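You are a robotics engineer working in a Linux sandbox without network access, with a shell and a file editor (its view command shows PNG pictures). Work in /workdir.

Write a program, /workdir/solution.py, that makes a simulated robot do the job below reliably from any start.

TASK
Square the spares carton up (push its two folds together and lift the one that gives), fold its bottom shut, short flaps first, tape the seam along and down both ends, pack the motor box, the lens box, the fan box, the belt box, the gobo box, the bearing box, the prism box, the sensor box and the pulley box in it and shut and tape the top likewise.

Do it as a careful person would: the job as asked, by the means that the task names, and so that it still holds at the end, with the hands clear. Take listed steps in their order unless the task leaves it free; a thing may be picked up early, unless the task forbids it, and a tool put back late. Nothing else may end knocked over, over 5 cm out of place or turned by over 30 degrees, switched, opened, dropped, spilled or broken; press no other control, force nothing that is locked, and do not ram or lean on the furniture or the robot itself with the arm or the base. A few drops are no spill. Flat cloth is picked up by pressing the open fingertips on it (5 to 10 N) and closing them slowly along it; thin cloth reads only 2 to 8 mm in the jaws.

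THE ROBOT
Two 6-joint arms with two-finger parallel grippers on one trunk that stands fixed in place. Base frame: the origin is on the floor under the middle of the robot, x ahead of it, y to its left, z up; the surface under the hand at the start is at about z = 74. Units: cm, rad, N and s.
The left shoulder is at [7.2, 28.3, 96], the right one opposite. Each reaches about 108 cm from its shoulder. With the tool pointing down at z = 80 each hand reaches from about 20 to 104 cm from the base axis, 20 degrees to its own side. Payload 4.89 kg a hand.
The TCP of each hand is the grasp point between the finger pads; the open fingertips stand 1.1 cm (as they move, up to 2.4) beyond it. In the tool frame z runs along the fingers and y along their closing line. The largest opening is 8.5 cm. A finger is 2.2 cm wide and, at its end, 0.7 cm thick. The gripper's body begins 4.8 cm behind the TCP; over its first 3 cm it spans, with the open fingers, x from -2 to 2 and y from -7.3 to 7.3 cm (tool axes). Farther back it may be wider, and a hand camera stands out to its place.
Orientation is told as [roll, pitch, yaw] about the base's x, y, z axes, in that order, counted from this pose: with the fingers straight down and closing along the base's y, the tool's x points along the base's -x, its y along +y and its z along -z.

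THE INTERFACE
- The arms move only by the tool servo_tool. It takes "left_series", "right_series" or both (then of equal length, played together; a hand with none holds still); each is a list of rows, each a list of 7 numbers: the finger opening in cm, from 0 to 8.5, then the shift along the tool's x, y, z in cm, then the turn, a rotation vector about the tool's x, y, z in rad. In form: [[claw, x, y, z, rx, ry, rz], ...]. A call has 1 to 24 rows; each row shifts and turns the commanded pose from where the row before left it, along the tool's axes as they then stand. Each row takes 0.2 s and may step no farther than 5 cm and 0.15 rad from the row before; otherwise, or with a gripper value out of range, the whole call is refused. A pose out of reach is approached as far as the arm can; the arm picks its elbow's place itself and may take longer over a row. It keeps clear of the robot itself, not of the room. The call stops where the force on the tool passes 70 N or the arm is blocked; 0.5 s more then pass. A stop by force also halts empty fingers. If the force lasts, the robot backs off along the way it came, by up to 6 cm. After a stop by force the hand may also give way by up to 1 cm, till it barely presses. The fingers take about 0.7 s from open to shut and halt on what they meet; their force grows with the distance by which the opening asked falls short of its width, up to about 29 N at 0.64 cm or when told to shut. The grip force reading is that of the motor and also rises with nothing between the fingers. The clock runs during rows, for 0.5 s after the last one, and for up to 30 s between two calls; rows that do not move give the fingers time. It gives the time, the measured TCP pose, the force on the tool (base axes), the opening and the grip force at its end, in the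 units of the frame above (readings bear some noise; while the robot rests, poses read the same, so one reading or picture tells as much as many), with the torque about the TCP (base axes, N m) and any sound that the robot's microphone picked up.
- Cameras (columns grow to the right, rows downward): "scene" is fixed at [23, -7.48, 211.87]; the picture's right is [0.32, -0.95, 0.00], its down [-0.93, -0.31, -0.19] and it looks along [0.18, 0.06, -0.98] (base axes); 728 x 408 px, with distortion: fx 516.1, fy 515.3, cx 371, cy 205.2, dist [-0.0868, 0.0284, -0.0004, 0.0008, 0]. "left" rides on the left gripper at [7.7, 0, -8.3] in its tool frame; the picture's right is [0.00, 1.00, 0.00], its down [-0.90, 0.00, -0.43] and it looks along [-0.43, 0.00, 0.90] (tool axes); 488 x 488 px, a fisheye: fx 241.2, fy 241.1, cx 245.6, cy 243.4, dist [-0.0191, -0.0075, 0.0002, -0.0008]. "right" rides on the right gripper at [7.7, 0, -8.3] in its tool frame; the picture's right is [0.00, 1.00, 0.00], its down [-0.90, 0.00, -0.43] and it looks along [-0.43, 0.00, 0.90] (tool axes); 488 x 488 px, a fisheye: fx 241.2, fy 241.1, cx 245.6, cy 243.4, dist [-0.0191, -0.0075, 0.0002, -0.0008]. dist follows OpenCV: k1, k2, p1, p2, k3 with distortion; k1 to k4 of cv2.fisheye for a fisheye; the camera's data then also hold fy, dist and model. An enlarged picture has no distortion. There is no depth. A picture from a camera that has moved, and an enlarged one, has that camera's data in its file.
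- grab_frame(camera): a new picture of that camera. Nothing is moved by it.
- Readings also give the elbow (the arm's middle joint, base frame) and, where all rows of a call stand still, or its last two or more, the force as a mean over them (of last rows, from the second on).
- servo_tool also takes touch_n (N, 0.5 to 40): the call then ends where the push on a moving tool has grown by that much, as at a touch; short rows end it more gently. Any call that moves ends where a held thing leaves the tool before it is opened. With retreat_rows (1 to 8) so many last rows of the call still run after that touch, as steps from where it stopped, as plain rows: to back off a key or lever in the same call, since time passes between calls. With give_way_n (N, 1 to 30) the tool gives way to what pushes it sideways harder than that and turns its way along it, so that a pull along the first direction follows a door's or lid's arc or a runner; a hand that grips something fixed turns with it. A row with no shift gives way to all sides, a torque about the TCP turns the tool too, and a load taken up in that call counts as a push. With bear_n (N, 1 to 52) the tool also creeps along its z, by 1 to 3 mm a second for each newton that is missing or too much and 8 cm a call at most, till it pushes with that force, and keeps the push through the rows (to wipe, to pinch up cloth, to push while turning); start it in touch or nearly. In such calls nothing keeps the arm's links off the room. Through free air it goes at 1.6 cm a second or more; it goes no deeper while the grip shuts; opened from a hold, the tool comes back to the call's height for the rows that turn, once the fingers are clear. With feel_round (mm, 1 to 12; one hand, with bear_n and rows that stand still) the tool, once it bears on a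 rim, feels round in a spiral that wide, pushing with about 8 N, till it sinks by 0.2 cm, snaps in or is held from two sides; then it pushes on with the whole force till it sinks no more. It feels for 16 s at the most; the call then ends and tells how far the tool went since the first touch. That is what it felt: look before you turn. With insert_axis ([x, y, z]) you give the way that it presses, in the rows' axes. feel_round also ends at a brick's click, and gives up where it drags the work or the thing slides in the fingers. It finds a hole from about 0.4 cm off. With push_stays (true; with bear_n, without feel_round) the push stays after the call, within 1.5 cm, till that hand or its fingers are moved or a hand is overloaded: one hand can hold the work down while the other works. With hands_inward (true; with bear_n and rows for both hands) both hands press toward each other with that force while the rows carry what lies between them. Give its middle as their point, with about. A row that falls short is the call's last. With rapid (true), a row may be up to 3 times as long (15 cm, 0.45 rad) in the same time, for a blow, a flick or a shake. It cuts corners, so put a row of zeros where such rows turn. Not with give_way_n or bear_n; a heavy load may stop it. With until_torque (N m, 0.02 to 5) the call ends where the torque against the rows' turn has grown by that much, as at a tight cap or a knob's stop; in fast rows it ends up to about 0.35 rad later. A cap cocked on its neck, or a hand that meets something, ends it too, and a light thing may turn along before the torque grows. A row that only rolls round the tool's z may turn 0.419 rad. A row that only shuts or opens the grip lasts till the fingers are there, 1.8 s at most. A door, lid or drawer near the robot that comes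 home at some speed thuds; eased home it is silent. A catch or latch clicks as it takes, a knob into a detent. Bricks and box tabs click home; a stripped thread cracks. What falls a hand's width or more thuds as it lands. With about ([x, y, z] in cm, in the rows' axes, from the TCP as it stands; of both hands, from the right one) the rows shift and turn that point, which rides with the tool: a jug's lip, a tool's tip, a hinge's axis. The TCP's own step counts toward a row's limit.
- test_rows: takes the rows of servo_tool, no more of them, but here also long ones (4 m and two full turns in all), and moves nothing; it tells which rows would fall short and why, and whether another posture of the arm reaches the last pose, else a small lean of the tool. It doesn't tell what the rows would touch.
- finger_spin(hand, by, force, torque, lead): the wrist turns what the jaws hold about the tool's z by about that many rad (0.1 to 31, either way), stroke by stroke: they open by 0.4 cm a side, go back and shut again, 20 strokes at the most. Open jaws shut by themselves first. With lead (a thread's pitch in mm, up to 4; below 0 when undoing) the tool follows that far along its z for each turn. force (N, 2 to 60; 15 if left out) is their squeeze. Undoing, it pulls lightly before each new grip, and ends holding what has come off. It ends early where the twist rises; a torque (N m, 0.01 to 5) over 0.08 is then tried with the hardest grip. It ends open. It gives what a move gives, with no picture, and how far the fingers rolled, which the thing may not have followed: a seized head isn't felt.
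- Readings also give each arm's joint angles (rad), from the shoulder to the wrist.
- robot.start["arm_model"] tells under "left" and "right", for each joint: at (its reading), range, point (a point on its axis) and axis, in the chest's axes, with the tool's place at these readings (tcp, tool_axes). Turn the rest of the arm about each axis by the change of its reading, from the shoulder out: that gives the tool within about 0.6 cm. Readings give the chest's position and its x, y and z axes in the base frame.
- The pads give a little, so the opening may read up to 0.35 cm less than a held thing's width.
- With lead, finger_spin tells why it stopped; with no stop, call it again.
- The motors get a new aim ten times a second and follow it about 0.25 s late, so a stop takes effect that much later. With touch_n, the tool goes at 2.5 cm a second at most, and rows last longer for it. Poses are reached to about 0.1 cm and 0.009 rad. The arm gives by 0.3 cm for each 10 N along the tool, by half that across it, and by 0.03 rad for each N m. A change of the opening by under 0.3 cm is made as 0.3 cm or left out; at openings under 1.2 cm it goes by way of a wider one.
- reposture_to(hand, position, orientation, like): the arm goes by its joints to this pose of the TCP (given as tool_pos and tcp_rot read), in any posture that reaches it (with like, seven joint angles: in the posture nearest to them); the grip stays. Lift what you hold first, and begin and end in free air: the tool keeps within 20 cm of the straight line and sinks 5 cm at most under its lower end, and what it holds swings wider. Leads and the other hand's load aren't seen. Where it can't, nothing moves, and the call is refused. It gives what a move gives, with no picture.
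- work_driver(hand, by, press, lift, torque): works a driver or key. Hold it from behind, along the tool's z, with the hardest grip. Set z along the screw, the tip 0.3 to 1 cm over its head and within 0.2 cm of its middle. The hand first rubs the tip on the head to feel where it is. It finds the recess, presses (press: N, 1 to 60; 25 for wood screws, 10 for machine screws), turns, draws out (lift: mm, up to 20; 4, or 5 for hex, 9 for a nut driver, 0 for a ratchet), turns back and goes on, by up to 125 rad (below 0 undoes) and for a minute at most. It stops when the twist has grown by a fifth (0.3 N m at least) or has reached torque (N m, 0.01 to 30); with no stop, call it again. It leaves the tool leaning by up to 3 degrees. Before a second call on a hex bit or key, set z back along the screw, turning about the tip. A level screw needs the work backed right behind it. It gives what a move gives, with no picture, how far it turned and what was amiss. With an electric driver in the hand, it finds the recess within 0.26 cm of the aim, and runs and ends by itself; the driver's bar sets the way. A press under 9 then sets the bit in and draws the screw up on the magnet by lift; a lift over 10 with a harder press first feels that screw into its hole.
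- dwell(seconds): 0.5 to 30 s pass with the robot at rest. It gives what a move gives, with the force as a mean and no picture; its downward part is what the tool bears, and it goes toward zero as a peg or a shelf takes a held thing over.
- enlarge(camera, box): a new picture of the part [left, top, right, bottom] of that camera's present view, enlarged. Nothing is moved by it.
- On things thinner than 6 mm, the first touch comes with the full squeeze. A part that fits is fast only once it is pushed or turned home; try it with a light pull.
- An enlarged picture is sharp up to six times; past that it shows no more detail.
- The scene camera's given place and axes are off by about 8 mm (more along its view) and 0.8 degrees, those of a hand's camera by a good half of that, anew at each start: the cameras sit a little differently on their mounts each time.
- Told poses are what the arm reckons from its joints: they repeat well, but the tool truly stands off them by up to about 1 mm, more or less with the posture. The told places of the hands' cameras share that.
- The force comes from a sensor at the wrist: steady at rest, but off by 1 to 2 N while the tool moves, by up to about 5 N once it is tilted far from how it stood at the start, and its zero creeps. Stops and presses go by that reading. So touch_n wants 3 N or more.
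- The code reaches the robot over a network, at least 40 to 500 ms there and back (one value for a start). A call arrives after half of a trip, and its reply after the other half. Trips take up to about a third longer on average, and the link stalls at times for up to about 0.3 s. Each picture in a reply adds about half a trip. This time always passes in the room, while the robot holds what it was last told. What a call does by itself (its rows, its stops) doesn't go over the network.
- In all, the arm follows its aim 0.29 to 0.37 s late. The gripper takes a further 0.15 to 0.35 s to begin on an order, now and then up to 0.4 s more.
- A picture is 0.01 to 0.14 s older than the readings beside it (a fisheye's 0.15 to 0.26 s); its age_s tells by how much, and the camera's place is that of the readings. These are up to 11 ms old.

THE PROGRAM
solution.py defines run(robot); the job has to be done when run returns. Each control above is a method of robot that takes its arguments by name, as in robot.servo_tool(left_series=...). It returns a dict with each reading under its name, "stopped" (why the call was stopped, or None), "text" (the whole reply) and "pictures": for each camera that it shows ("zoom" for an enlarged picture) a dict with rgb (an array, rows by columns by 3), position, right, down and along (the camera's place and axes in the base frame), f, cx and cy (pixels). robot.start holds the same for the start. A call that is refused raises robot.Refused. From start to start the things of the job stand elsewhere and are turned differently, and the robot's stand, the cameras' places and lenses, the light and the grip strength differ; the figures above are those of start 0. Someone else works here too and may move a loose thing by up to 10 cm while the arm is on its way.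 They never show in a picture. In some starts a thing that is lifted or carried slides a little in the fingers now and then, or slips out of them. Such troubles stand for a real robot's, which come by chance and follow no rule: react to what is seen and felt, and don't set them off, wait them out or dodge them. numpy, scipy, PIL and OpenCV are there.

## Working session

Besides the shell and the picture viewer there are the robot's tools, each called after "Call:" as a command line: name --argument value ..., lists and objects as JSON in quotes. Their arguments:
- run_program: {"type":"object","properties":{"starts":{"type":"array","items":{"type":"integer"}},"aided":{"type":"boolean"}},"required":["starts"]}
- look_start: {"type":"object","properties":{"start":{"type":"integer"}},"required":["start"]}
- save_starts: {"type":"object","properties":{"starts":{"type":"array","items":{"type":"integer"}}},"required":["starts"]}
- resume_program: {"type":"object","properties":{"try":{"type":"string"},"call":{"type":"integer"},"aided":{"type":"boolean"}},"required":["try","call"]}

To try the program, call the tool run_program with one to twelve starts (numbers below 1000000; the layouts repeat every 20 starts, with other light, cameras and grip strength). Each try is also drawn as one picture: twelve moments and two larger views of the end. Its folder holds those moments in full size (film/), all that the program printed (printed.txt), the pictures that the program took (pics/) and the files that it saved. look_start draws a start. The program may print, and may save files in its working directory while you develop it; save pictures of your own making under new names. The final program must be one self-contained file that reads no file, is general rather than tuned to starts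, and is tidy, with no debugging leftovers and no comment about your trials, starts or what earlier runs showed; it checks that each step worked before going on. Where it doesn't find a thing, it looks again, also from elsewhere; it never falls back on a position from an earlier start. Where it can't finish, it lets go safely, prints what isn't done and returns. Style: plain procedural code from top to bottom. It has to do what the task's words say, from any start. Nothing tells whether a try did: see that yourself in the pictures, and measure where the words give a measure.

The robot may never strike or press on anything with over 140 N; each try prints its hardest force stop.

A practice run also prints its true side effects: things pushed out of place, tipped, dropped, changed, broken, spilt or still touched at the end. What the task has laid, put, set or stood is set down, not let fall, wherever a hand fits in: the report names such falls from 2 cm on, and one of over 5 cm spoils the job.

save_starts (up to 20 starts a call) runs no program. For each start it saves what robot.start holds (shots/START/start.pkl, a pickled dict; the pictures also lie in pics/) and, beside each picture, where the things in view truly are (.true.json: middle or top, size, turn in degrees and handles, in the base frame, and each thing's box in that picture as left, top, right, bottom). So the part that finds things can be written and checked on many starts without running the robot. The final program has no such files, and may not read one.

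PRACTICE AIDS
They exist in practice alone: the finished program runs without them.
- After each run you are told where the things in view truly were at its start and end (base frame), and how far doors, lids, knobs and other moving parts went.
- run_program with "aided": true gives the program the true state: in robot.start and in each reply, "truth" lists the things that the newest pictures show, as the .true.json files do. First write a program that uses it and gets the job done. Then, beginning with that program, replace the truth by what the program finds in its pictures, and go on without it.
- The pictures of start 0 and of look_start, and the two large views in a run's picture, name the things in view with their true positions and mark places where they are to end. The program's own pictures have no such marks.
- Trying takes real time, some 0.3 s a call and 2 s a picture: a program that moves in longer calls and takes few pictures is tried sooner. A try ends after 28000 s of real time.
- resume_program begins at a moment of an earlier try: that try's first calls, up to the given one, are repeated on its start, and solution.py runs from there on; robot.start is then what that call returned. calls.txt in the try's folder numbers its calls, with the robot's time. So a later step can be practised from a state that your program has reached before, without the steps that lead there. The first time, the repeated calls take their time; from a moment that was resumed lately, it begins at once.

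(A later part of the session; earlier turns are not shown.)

View /tmp/m0.png

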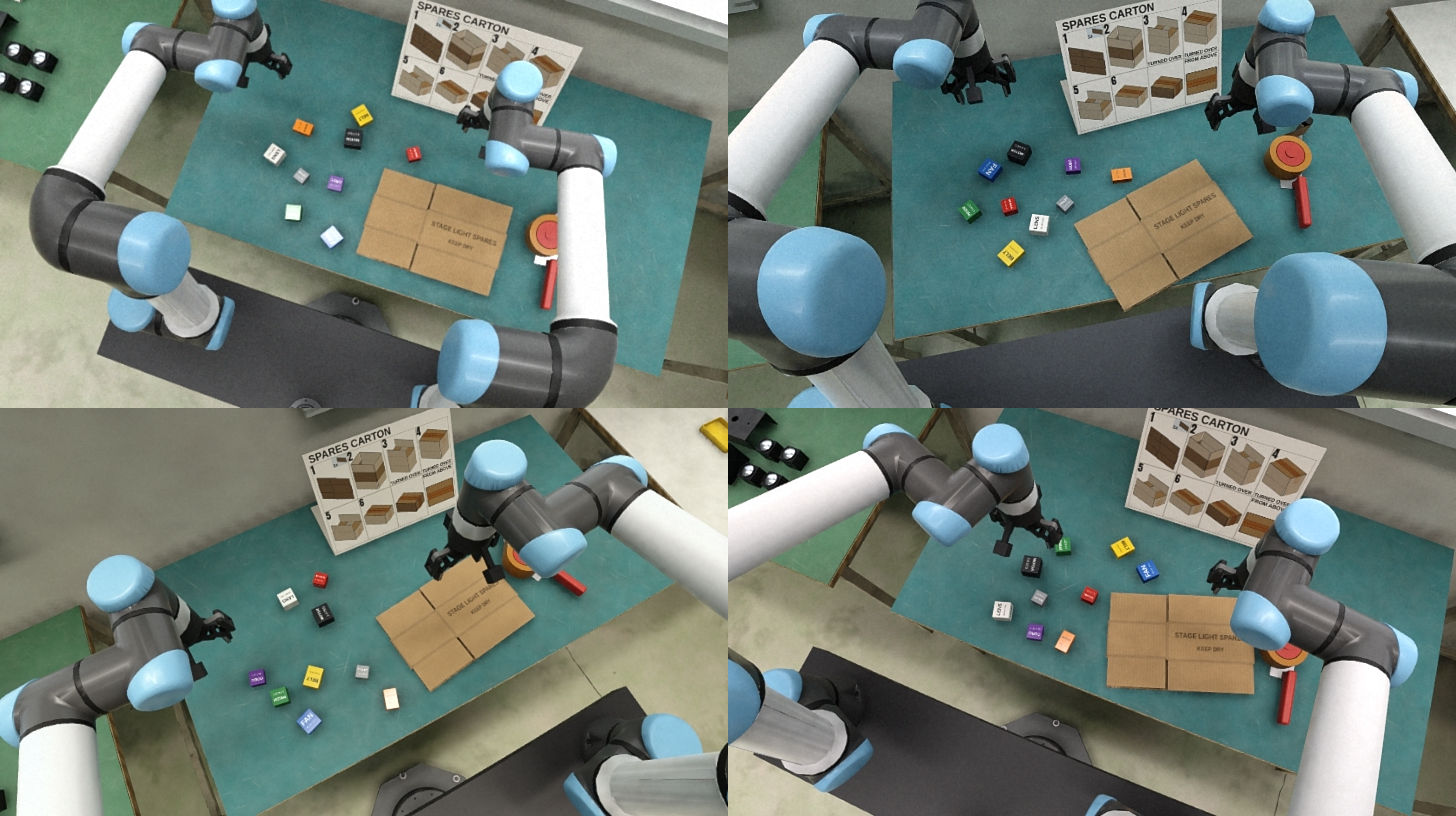

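View /tmp/m1.png

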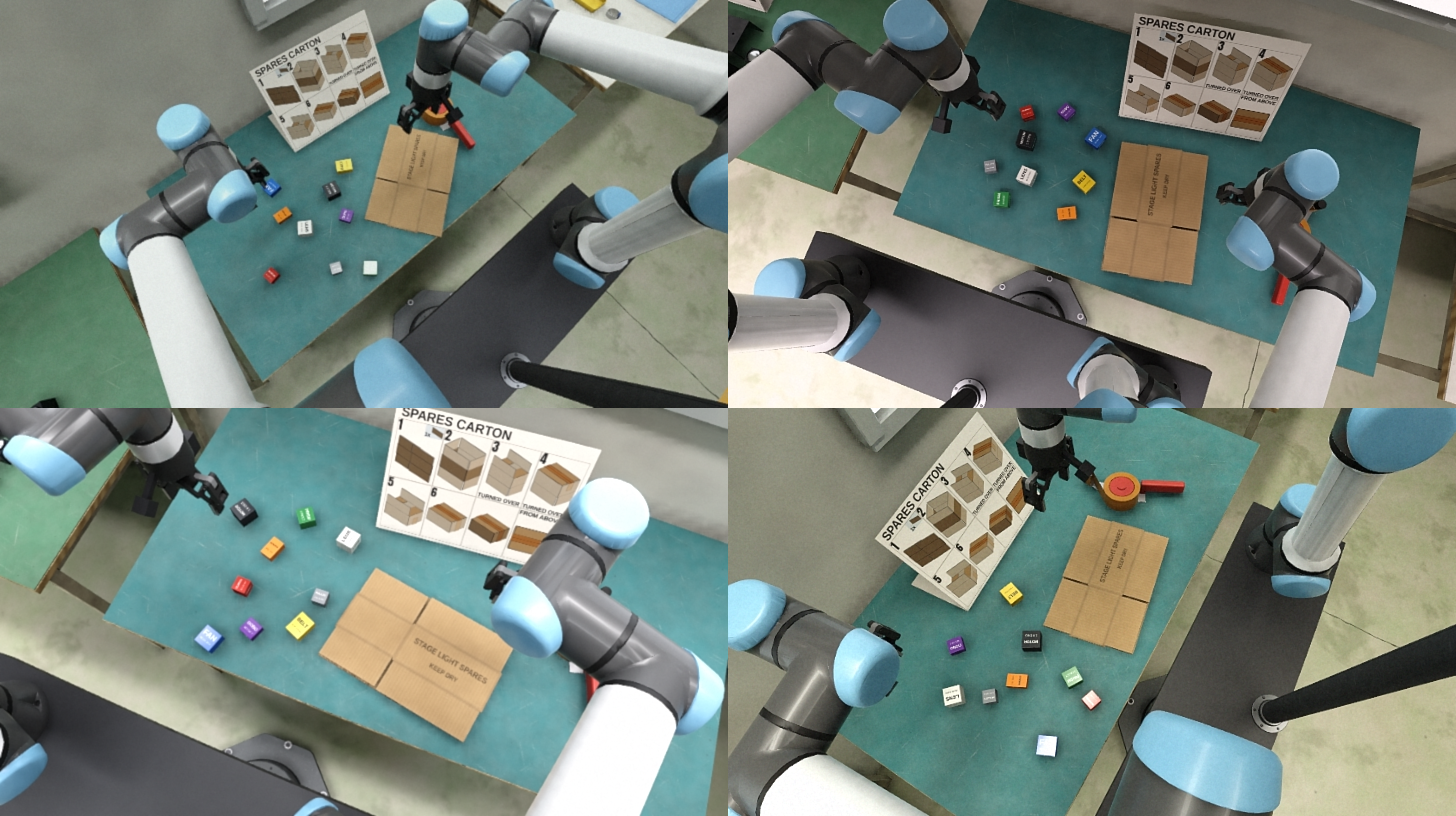

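View /tmp/m2.png

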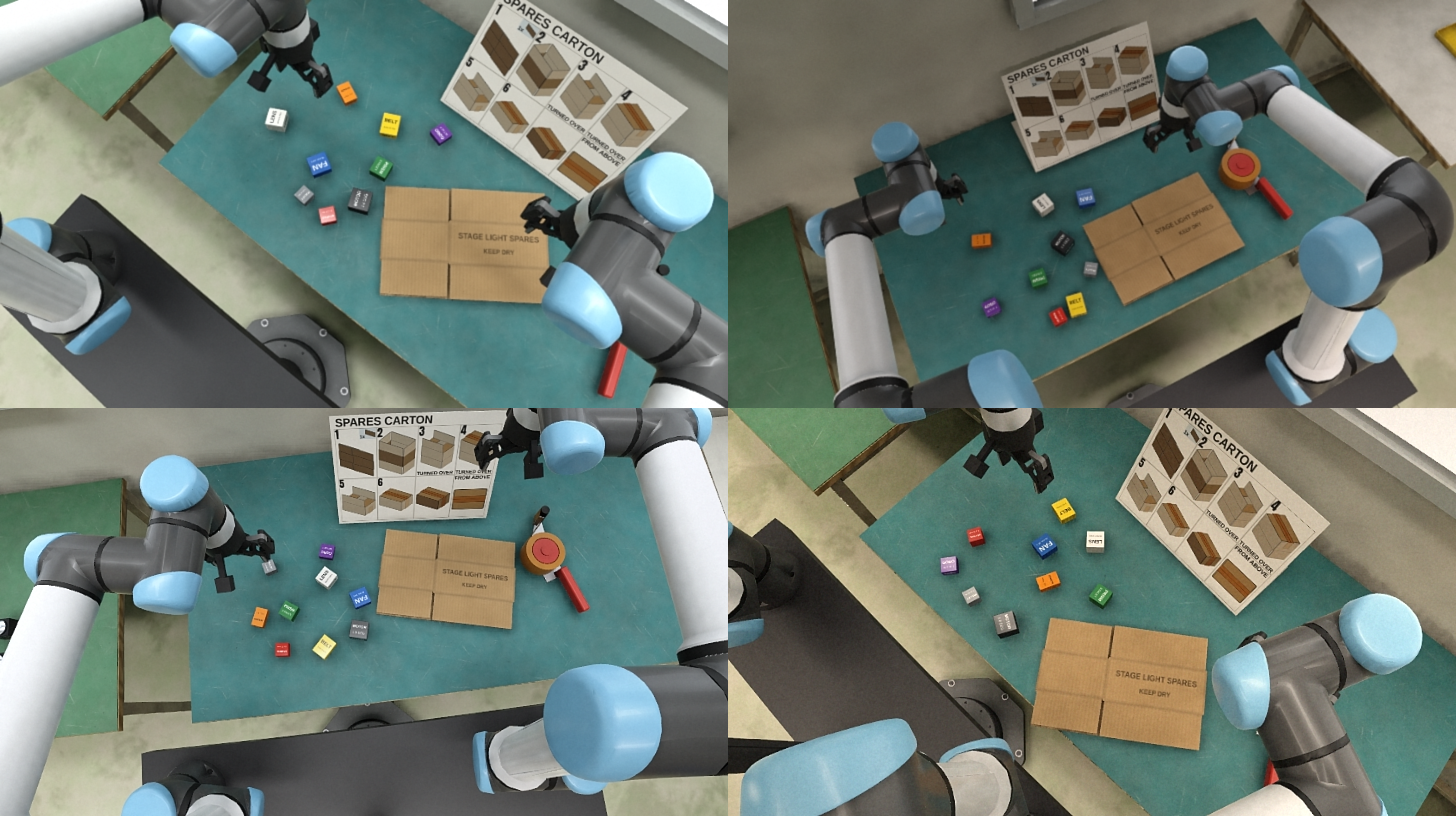

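View /tmp/m3.png

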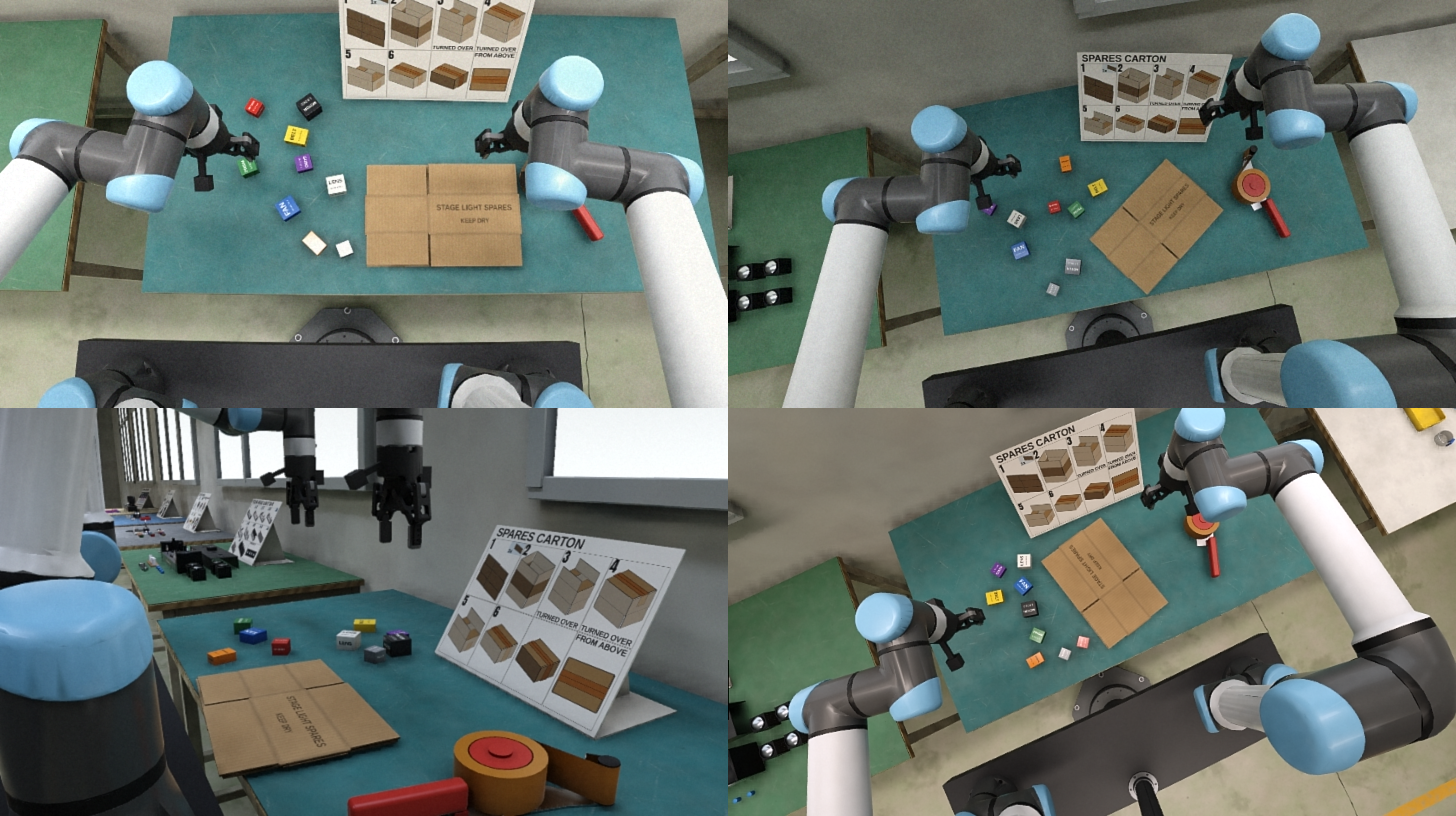

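View /tmp/m4.png

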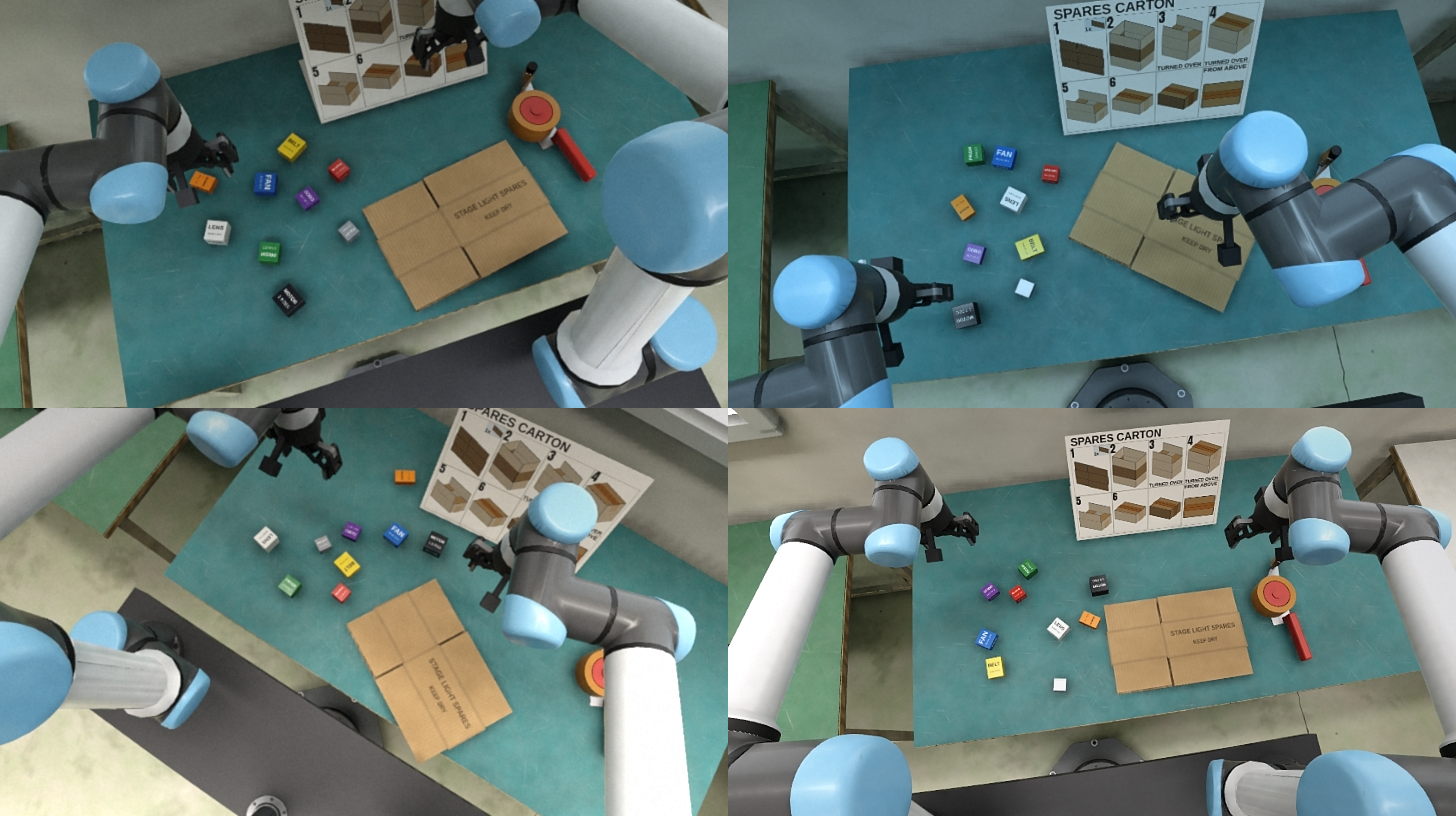

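```bash
cd /workdir; cat > /tmp/ls.py <<'E'
import json,pickle,numpy as np
for s in range(20):
    T={}
    for c in ['scene','left','right']:
        for t in json.load(open(f'shots/{s}/pics/000_{c}.true.json'))['things']:
            T[t['name']]=t
    st=pickle.load(open(f'shots/{s}/start.pkl','rb'))
    g=lambda n,k='centre': (T[n][k][:2],T[n]['yaw']) if n in T else None
    B=np.array([t['centre'][:2] for n,t in T.items() if n.endswith(' box')])
    print(s,'in',g('spares carton inside','top'),'gun',g('red tape gun'),'leaf',g('carton leaflet'),'boxes',len(B),B.min(0),B.max(0),'rot',st['left_tcp_rot'],st['right_tcp_rot'], [n for n in T if 'carton' not in n and 'box' not in n and 'gun' not in n])
E
python3 /tmp/ls.py
cat > solution.py <<'E'
import numpy as np
from PIL import Image
def run(robot):
    for name,box in [('leaf',[1050-728,0,1230-728,140]),('gun',[1240-728,120,1340-728,240]),('cart',[1060-728,150,1270-728,320]),('l2',[1050-728,0,1140-728,80])]:
        r=robot.enlarge(camera='scene',box=box)
        print(r['text'])
        print({k:(v if k!='rgb' else v.shape) for k,v in r['pictures']['zoom'].items()})
        Image.fromarray(r['pictures']['zoom']['rgb']).save(f'z_{name}.png')
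    for t in robot.start.get('truth',[]): print(t)
E
```

```text
0 in ([41.8, -9.5], -90.0) gun None leaf ([88.9, -15.0], -90.0) boxes 9 [35.6 -5.2] [70.4 30.8] rot [0.0, 0.0, 0.0] [0.0, 0.0, 0.0] []
1 in ([29.5, -20.4], -72.0) gun ([44.4, -62.5], -15.0) leaf None boxes 9 [ 36.9 -19.4] [63.7 19.6] rot [0.0, 0.0, 0.002] [0.0, 0.0, 0.0] []
2 in ([48.1, -22.0], -83.0) gun None leaf None boxes 9 [41.7 -2.6] [80.1 25.5] rot [0.0, 0.0, 0.0] [0.0, 0.0, 0.0] []
3 in ([46.0, -23.6], -72.0) gun ([56.6, -55.0], 7.0) leaf None boxes 9 [ 41.1 -15.1] [71.  15.8] rot [0.0, 0.0, 0.0] [0.0, 0.0, 0.0] []
4 in ([44.0, -15.4], -54.0) gun None leaf None boxes 9 [37.5 -3.3] [78.7 35.9] rot [0.0, 0.0, 0.0] [-0.002, 0.002, 0.002] []
5 in ([44.8, -35.6], 9.0) gun ([53.0, -66.6], -2.0) leaf None boxes 9 [41.  -8.9] [71.1 17.4] rot [0.0, 0.0, 0.002] [0.0, -0.002, 0.0] []
6 in ([49.1, -23.1], -100.0) gun ([63.8, -66.0], 17.0) leaf None boxes 9 [37.2 -7.1] [73.2 19.9] rot [0.0, 0.0, 0.0] [0.0, 0.002, 0.0] []
7 in ([36.4, -7.8], -79.0) gun None leaf ([81.7, -8.0], -86.0) boxes 9 [29.7  2.6] [67.2 32.7] rot [0.0, 0.0, 0.0] [0.0, 0.0, 0.0] []
8 in ([52.5, -14.9], -56.0) gun None leaf None boxes 9 [46.5  0.4] [78.3 33.3] rot [0.0, -0.002, 0.0] [0.002, 0.0, 0.001] []
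9 in ([46.8, -14.5], -90.0) gun ([54.9, -51.8], 5.0) leaf None boxes 9 [43.1 -8. ] [73.2 26.8] rot [-0.002, -0.002, 0.002] [-0.002, 0.002, 0.0] []
10 in ([50.8, -18.9], -104.0) gun None leaf ([80.7, -21.0], -94.0) boxes 9 [38.  -2.8] [64.3 24.6] rot [0.0, 0.0, 0.0] [-0.004, -0.002, 0.002] []
11 in ([36.5, -29.7], -56.0) gun ([59.6, -63.5], 26.0) leaf None boxes 9 [ 35.5 -17. ] [66.7 16.2] rot [0.0, 0.0, 0.0] [0.0, 0.0, 0.002] []
12 in ([41.8, -19.5], -90.0) gun ([51.9, -54.2], 30.0) leaf None boxes 9 [37.6 -3.7] [73.2 20.1] rot [0.0, 0.0, 0.0] [0.0, 0.0, 0.0] []
13 in ([40.7, -18.2], -55.0) gun ([50.9, -55.6], 13.0) leaf ([86.0, -25.9], -102.0) boxes 9 [35.1 -5.7] [73.6 29.8] rot [0.0, 0.0, 0.002] [-0.001, 0.002, 0.002] []
14 in ([30.0, -1.1], -97.0) gun None leaf ([78.5, -21.6], -93.0) boxes 9 [30.1  2.9] [68.3 36.8] rot [0.0, 0.0, 0.0] [0.0, 0.0, 0.0] []
15 in ([46.8, -21.9], 13.0) gun ([54.1, -53.3], -21.0) leaf ([86.5, -21.1], -91.0) boxes 9 [37.2 -1.6] [71.5 18.6] rot [0.0, 0.0, 0.002] [-0.003, -0.002, 0.002] []
16 in ([34.0, -18.5], -81.0) gun ([53.9, -50.7], 8.0) leaf ([81.9, -23.7], -88.0) boxes 9 [34.  -3.3] [67.4 25.9] rot [0.0, 0.002, 0.0] [0.0, 0.002, 0.0] []
17 in ([59.2, -2.4], -123.0) gun None leaf None boxes 9 [44.4 13.1] [79.5 33.8] rot [0.0, 0.0, 0.0] [0.0, 0.0, 0.0] []
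18 in ([37.7, -4.5], -120.0) gun None leaf ([83.1, -10.7], -85.0) boxes 9 [36.6  0.8] [76.5 36.9] rot [0.0, -0.002, 0.002] [0.0, 0.0, 0.0] []
19 in ([41.8, -19.5], -90.0) gun ([49.9, -56.8], 5.0) leaf None boxes 9 [38.  -8.2] [71.6 23.9] rot [0.0, 0.0, 0.0] [0.0, 0.0, 0.0] []
```

Call:
run_program --starts '[1]' --aided true

```text
start 1: the program ran to its end; ended at 1 s after 4 calls; force stops 0; side effects: none; picture: runs/002_start1/film.png
truly, at the start (base frame, cm): spares carton middle [33.5, -19.1, 74.2], turned -72.0 degrees; motor box middle [63.7, 5.4, 75.8], turned 55.0 degrees; spares carton inside top [29.5, -20.4, 81.8], turned -72.0 degrees; lens box middle [42.8, 3.0, 75.6], turned -18.0 degrees; fan box middle [60.6, 13.6, 75.2], turned 136.0 degrees; belt box middle [36.9, 10.7, 75.1], turned 36.0 degrees; gobo box middle [57.6, -7.7, 75.0], turned -5.0 degrees; bearing box middle [49.2, 9.8, 75.4], turned -174.0 degrees; prism box middle [49.7, 19.6, 75.5], turned 31.0 degrees; sensor box middle [52.4, -19.4, 75.0], turned 177.0 degrees; pulley box middle [47.1, -4.0, 75.3], turned -54.0 degrees; spares carton back top flap middle [46.4, -30.7, 75.1], turned to 0.0 degrees (shut 90.0, open 0.0); spares carton back wall middle [38.2, -33.4, 75.1], turned to 178.0 degrees (shut 90.0, open 0.0); spares carton back bottom flap middle [30.0, -36.1, 75.1], turned to 0.0 degrees (shut 90.0, open 0.0); red tape gun middle [44.4, -62.5, 76.9], turned -15.0 degrees; spares carton front top flap middle [41.7, -16.4, 74.2], turned to 0.0 degrees (shut 90.0, open 0.0)
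truly, at the end (base frame, cm): spares carton middle [33.5, -19.1, 74.2], turned -72.0 degrees; motor box middle [63.7, 5.4, 75.8], turned 55.0 degrees; spares carton inside top [29.5, -20.4, 81.8], turned -72.0 degrees; lens box middle [42.8, 3.0, 75.6], turned -18.0 degrees; fan box middle [60.6, 13.6, 75.2], turned 136.0 degrees; belt box middle [36.9, 10.7, 75.1], turned 36.0 degrees; gobo box middle [57.6, -7.7, 75.0], turned -5.0 degrees; bearing box middle [49.2, 9.8, 75.4], turned -174.0 degrees; prism box middle [49.7, 19.6, 75.5], turned 31.0 degrees; sensor box middle [52.4, -19.4, 75.0], turned 177.0 degrees; pulley box middle [47.1, -4.0, 75.3], turned -54.0 degrees; spares carton back top flap middle [46.4, -30.7, 75.1], turned to 0.0 degrees (shut 90.0, open 0.0); spares carton back wall middle [38.2, -33.4, 75.1], turned to 178.0 degrees (shut 90.0, open 0.0); spares carton back bottom flap middle [30.0, -36.1, 75.1], turned to 0.0 degrees (shut 90.0, open 0.0); red tape gun middle [44.4, -62.5, 76.9], turned -15.0 degrees; spares carton front top flap middle [41.7, -16.4, 74.2], turned to 0.0 degrees (shut 90.0, open 0.0)
truly, parts that move: spares carton back top flap turns from 90 (shut) to 0 (open) degrees: 0 at the start, 0 to 0 on the way, 0 at the end; spares carton back wall turns from 90 (shut) to 0 (open) degrees: 178 at the start, 178 to 178 on the way, 178 at the end; spares carton back bottom flap turns from 90 (shut) to 0 (open) degrees: 0 at the start, 0 to 0 on the way, 0 at the end; spares carton front top flap turns from 90 (shut) to 0 (open) degrees: 0 at the start, 0 to 0 on the way, 0 at the end
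0.9123]), 'f': 2169.4, 'cx': 384.3, 'cy': 1028.1, 'age_s': 0.117, 'rgb': (409, 728, 3)}
{'name': 'spares carton', 'centre': [33.5, -19.1, 74.2], 'size': [22.0, 9.6, 0.4], 'yaw': -72.0, 'tilt': 0, 'foot_top_z': [74.0, 74.3]}
{'name': 'motor box', 'centre': [63.7, 5.4, 75.8], 'size': [4.6, 4.6, 3.6], 'yaw': 55.0, 'tilt': 0, 'foot_top_z': [74.0, 77.6]}
{'name': 'spares carton inside', 'top': [29.5, -20.4, 81.8], 'size': [20.8, 13.8], 'yaw': -72.0}
{'name': 'lens box', 'centre': [42.8, 3.0, 75.6], 'size': [4.2, 4.2, 3.2], 'yaw': -18.0, 'tilt': 0, 'foot_top_z': [74.0, 77.2]}
{'name': 'fan box', 'centre': [60.6, 13.6, 75.2], 'size': [4.5, 4.5, 2.4], 'yaw': 136.0, 'tilt': 0, 'foot_top_z': [74.0, 76.4]}
{'name': 'belt box', 'centre': [36.9, 10.7, 75.1], 'size': [4.0, 5.2, 2.2], 'yaw': 36.0, 'tilt': 0, 'foot_top_z': [74.0, 76.2]}
{'name': 'gobo box', 'centre': [57.6, -7.7, 75.0], 'size': [3.8, 3.8, 2.0], 'yaw': -5.0, 'tilt': 0, 'foot_top_z': [74.0, 76.0]}
{'name': 'bearing box', 'centre': [49.2, 9.8, 75.4], 'size': [3.4, 3.4, 2.8], 'yaw': -174.0, 'tilt': 0, 'foot_top_z': [74.0, 76.8]}
{'name': 'prism box', 'centre': [49.7, 19.6, 75.5], 'size': [4.0, 4.0, 3.0], 'yaw': 31.0, 'tilt': 0, 'foot_top_z': [74.0, 77.0]}
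{'name': 'sensor box', 'centre': [52.4, -19.4, 75.0], 'size': [3.2, 5.0, 2.0], 'yaw': 177.0, 'tilt': 0, 'foot_top_z': [74.0, 76.0]}
{'name': 'pulley box', 'centre': [47.1, -4.0, 75.3], 'size': [3.2, 3.2, 2.6], 'yaw': -54.0, 'tilt': 0, 'foot_top_z': [74.0, 76.6]}
{'name': 'spares carton back top flap', 'centre': [46.4, -30.7, 75.1], 'handles': [[49.2, -29.7, 75.1]], 'moves': 'turns', 'axis': [-0.31, 0.95, 0.0], 'pivot': [42.8, -31.8, 75.1], 'now': 0.0, 'shut_open': [90.0, 0.0]}
{'name': 'spares carton back wall', 'centre': [38.2, -33.4, 75.1], 'moves': 'turns', 'axis': [-0.95, -0.31, 0.0], 'pivot': [41.7, -43.8, 74.9], 'now': 178.0, 'shut_open': [90.0, 0.0]}
{'name': 'spares carton back bottom flap', 'centre': [30.0, -36.1, 75.1], 'handles': [[28.3, -40.4, 75.1]], 'moves': 'turns', 'axis': [0.31, -0.95, 0.0], 'pivot': [33.6, -34.9, 75.1], 'now': 0.0, 'shut_open': [90.0, 0.0]}
{'name': 'red tape gun', 'centre': [44.4, -62.5, 76.9], 'size': [30.7, 12.5, 5.8], 'yaw': -15.0, 'tilt': 0, 'foot_top_z': [74.0, 79.8], 'handles': [[34.9, -61.7, 76.9]]}
{'name': 'spares carton front top flap', 'centre': [41.7, -16.4, 74.2], 'handles': [[44.6, -15.5, 74.2]], 'moves': 'turns', 'axis': [0.31, -0.95, 0.0], 'pivot': [38.1, -17.6, 74.2], 'now': 0.0, 'shut_open': [90.0, 0.0]}
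```

```bash
cd /workdir; ls -R runs | head -40; cat runs/002_start1/calls.txt; head -c 1500 runs/002_start1/printed.txt
```

```text
runs:
002_start1

runs/002_start1:
calls.txt
film
film.png
pics
printed.txt
solution.py
z_cart.png
z_gun.png
z_l2.png
z_leaf.png

runs/002_start1/film:
00_0s.png
01_0s.png
02_0s.png
03_0s.png
04_0s.png
05_0s.png
06_1s.png
07_1s.png
08_1s.png
09_1s.png
10_1s.png
11_1s.png

runs/002_start1/pics:
000_left.json
000_left.png
000_right.json
000_right.png
000_scene.json
000_scene.png
001_zoom.json
001_zoom.png
002_zoom.json
002_zoom.png
1 0.1 s enlarge
2 0.5 s enlarge
3 0.9 s enlarge
4 1.3 s enlarge
2.82 times; it has an f, cx and cy of its own
{'position': array([  2.22,  -3.58, 176.73]), 'right': array([-0.2061, -0.9785,  0.    ]), 'down': array([-0.8927,  0.188 , -0.4095]), 'along': array([ 0.4007, -0.0844, -0.9123]), 'f': 1244.9, 'cx': 245.4, 'cy': 592.8, 'age_s': 0.076, 'rgb': (409, 728, 3)}
3.32 times; it has an f, cx and cy of its own
{'position': array([  2.22,  -3.58, 176.73]), 'right': array([-0.2061, -0.9785,  0.    ]), 'down': array([-0.8927,  0.188 , -0.4095]), 'along': array([ 0.4007, -0.0844, -0.9123]), 'f': 1464.8, 'cx': -281.8, 'cy': 290.1, 'age_s': 0.124, 'rgb': (409, 728, 3)}
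2.36 times; it has an f, cx and cy of its own
{'position': array([  2.22,  -3.58, 176.73]), 'right': array([-0.2061, -0.9785,  0.    ]), 'down': array([-0.8927,  0.188 , -0.4095]), 'along': array([ 0.4007, -0.0844, -0.9123]), 'f': 1043.6, 'cx': 204.8, 'cy': 132.1, 'age_s': 0.126, 'rgb': (409, 728, 3)}
4.91 times; it has an f, cx and cy of its own
{'position': array([  2.22,  -3.58, 176.73]), 'right': array([-0.2061, -0.9785,  0.    ]), 'down': array([-0.8927,  0.188 , -0.4095]), 'along': array([ 0.4007, -0.0844, -0.9123]), 'f': 2169.4, 'cx': 384.3, 'cy': 1028.1, 'age_s': 0.117, 'rgb': (409, 728, 3)}
{'name': 'spares carton', 'centre': [33.5, -19.1, 74.2], 'size': [22.0, 9.6, 0.4], 'yaw': -72.0, 'tilt': 0, 'foot_top_z': [74.0, 74.3]}
{'name': 'motor box', 'centre': [63.7, 5.4, 75.8], 'size': [4.6, 4.6, 3.6], 'yaw': 55.0, 'tilt': 0, 'foot_top_z': [74.0, 77.6]}
{'name': 'spares carto
```

View /workdir/runs/002_start1/z_leaf.png

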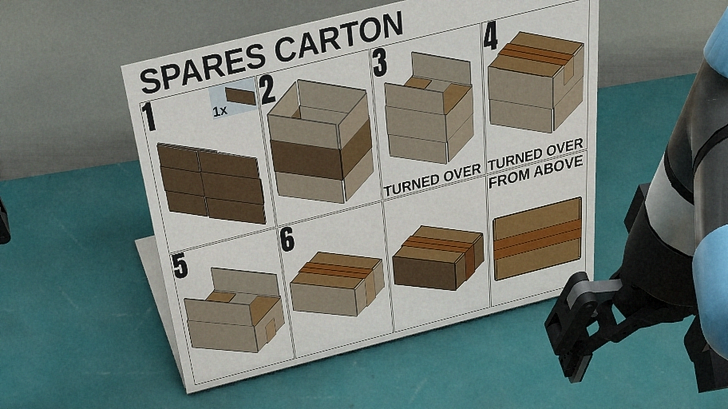

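View /workdir/runs/002_start1/z_gun.png

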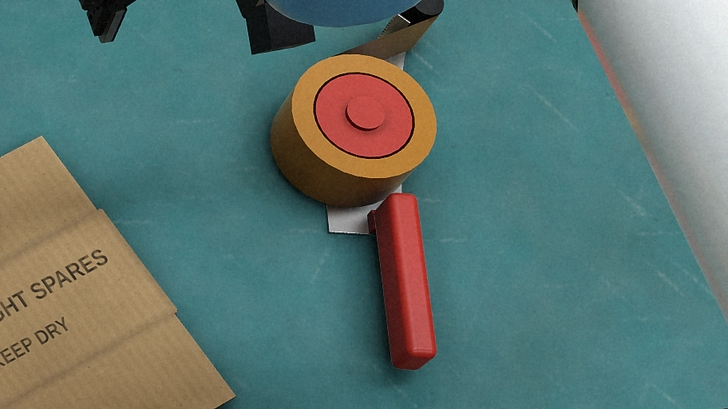

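View /workdir/runs/002_start1/z_cart.png

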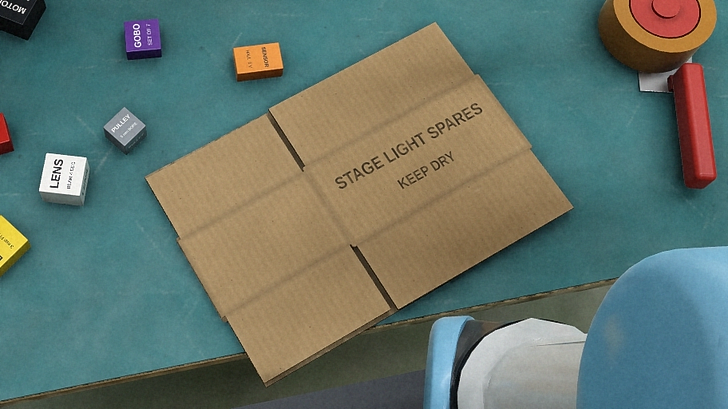

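View /workdir/runs/002_start1/film.png

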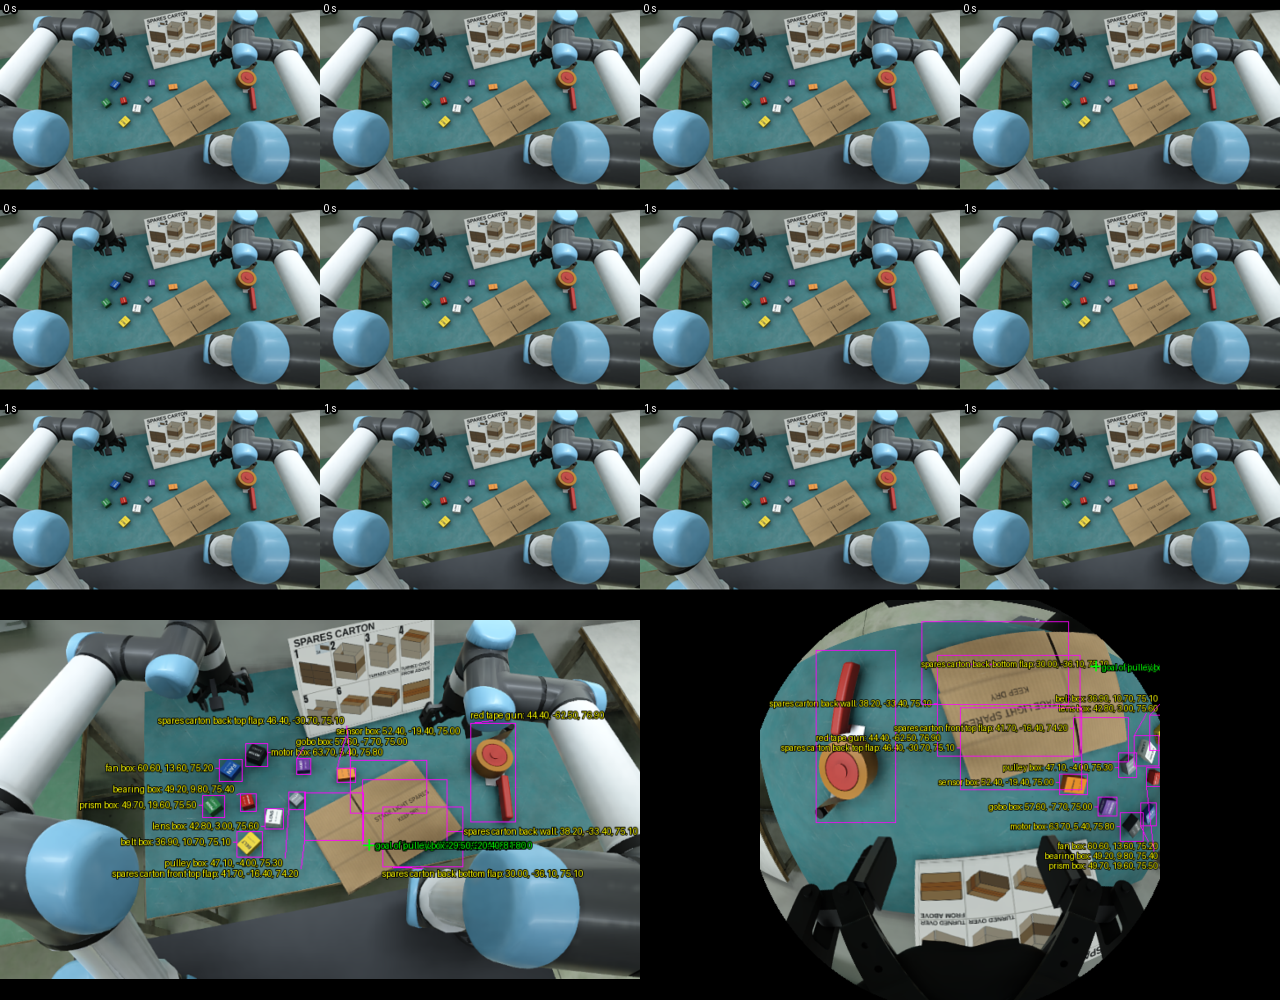

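```bash
mkdir -p /workdir/dev && cd /workdir/dev && cat > lib0.py <<'E'
import time
import numpy as np
import cv2
from PIL import Image
from scipy.spatial.transform import Rotation as Rot
np.set_printoptions(precision=2, suppress=True, linewidth=160)
R0 = np.diag([-1.0, 1.0, -1.0])
S = {}
def A(*v): return np.array(v, float)
def unit(v):
    v = np.asarray(v, float); return v / np.linalg.norm(v)
def Rz(d): return Rot.from_euler('z', d, degrees=True).as_matrix()
def Rx(d): return Rot.from_euler('x', d, degrees=True).as_matrix()
def Ry(d): return Rot.from_euler('y', d, degrees=True).as_matrix()
def Rax(ax, d): return Rot.from_rotvec(unit(ax) * np.radians(d)).as_matrix()
def frame(z, y):
    z = unit(z); y = np.asarray(y, float); y = unit(y - z * (y @ z))
    return np.column_stack([np.cross(y, z), y, z])
def down(yaw): return Rz(yaw) @ R0
def note(r):
    if 'left_tool_pos' in r: S['r'] = r
    if 'truth' in r and r['truth']:
        for t in r['truth']: S['T'][t['name']] = t
    return r
def init(robot):
    S.update(robot=robot, T={}, n=0)
    note(robot.start)
    if 'r' not in S: note(robot.dwell(seconds=0.5))
    S['grip'] = {h: min(8.5, S['r'][h + '_finger_gap']) for h in ('left', 'right')}
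    S['cmd'] = {h: pose(h) for h in ('left', 'right')}
def pose(h):
    r = S['r']
    return np.array(r[h + '_tool_pos'], float), Rot.from_euler('xyz', r[h + '_tcp_rot']).as_matrix() @ R0
def force(h): return np.array(S['r'][h + '_wrist_force'], float)
def status(tag=''):
    r = S['r']
    print('%s t=%.1f stop=%s' % (tag, r['time'], r['stopped']))
    for h in ('left', 'right'):
        print('    ', h[0], np.array(r[h + '_tool_pos']), np.degrees(r[h + '_tcp_rot']).round(0), 'F', force(h), 'T', np.array(r[h + '_ft_torque']), 'gap', r[h + '_finger_gap'], r[h + '_grasp_force'])
    for l in r['text'].split('\n'):
        if not (l.startswith('left_') or l.startswith('right_') or l.startswith('chest') or l.startswith('time')): print('      |', l[:300])
def snap(cam, name, box=None):
    r = S['robot'].grab_frame(camera=cam) if box is None else S['robot'].enlarge(camera=cam, box=box)
    note(r)
    p = r['pictures'][cam if box is None else 'zoom']
    Image.fromarray(p['rgb']).save('v_%s.png' % name)
    import pickle; pickle.dump(p, open('v_%s.pkl' % name, 'wb'))
    return p
def interp(a, b, t):
    return a[0] + (b[0] - a[0]) * t, a[1] @ Rot.from_rotvec(Rot.from_matrix(a[1].T @ b[1]).as_rotvec() * t).as_matrix()
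def nsteps(a, b, step, turn):
    return max(1, int(np.ceil(max(np.linalg.norm(b[0] - a[0]) / step, Rot.from_matrix(a[1].T @ b[1]).magnitude() / turn))))
def move(left=None, right=None, step=4.0, turn=0.14, **kw):
    """each: list of (pos, R[, grip]) waypoints; same count if both"""
    W = {h: w for h, w in (('left', left), ('right', right)) if w is not None}
    W = {h: ([w] if isinstance(w, tuple) else w) for h, w in W.items()}
    cur = {h: S['cmd'][h] for h in W}
    g = {h: S['grip'][h] for h in W}
    P = {h: [] for h in W}
    for i in range(len(next(iter(W.values())))):
        n = max(nsteps(cur[h], W[h][i], step, turn) for h in W)
        for h in W:
            w = W[h][i]
            if len(w) > 2: g[h] = w[2]
            for k in range(n): P[h].append(interp(cur[h], w, (k + 1) / n) + (g[h],))
            cur[h] = w[:2]
    N = len(next(iter(P.values())))
    for i in range(0, N, 24):
        args = {}
        for h in W:
            rows = []; c = S['cmd'][h]
            for p, R, gg in P[h][i:i + 24]:
                rows.append([float(gg)] + list(map(float, c[1].T @ (p - c[0]))) + list(map(float, Rot.from_matrix(c[1].T @ R).as_rotvec())))
                c = (p, R)
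            args[h + '_series'] = rows
            S['cmd'][h] = c; S['grip'][h] = gg
        r = note(S['robot'].servo_tool(**args, **kw))
        if r['stopped']:
            for h in W: S['cmd'][h] = pose(h)
            return r
    return r
def grip(h, g, n=1):
    return move(**{h: [S['cmd'][h] + (g,)] * n})
def look(eye, at, up=(0, 0, 1)):
    """tool pose that puts the hand camera at eye looking at a point"""
    al = unit(np.asarray(at, float) - eye); dn = -np.asarray(up, float); dn = unit(dn - al * (dn @ al)); rt = np.cross(dn, al)
    C = np.column_stack([A(0, 1, 0), unit([-0.9025, 0, -0.4307]), unit([-0.4307, 0, 0.9025])])
    R = np.column_stack([rt, dn, al]) @ C.T
    return np.asarray(eye, float) - R @ A(7.7, 0, -8.3), R
def truth(*keys):
    for n, t in S['T'].items():
        if any(k in n for k in keys): print('   T', n, {k: v for k, v in t.items() if k in ('centre', 'top', 'yaw', 'tilt', 'now', 'size', 'handles')})
E
cat > mk.sh <<'E'
#!/bin/bash
cd /workdir/dev; cat "$@" > ../solution.py; python3 -m py_compile ../solution.py
E
chmod +x mk.sh
cat > e1.py <<'E'
def run(robot):
    init(robot)
    t0=time.time()
    G=S['T']['red tape gun']; c=np.array(G['centre']); Rg=Rz(G['yaw'])
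    r=move(right=(c+Rg@A(8,0,12),down(G['yaw'])))
    print(r.keys(), list(r.get('pictures',{}).keys()), time.time()-t0); status('a'); print(S['cmd']['right'][0])
    snap('right','a'); print(time.time()-t0)
    r=move(right=(c+Rg@A(18,0,9),down(G['yaw'])));status('b');print(S['cmd']['right'][0])
    snap('right','b'); 
    snap('right','bz',[150,60,340,250]); print(time.time()-t0)
    r=move(right=(c+Rg@A(2,0,12),down(G['yaw'])));status('c');print(S['cmd']['right'][0])
    snap('right','c')
    r=move(right=(c+Rg@A(12,8,12),down(G['yaw']-70)));status('d');print(S['cmd']['right'][0])
    r=move(right=(c+Rg@A(12,8,6),down(G['yaw']-70)));status('d');print(S['cmd']['right'][0])
    snap('right','d')
    snap('right','dz',[130,130,360,360])
    r=move(right=(c+Rg@A(12,0,14),down(G['yaw']+70)));status('e');print(S['cmd']['right'][0])
    r=move(right=(c+Rg@A(12,-8,6),down(G['yaw']+70)));status('e');print(S['cmd']['right'][0])
    snap('right','e')
    snap('right','ez',[130,130,360,360])
    print(time.time()-t0)
E
./mk.sh lib0.py e1.py
```

```text
(no output)
```

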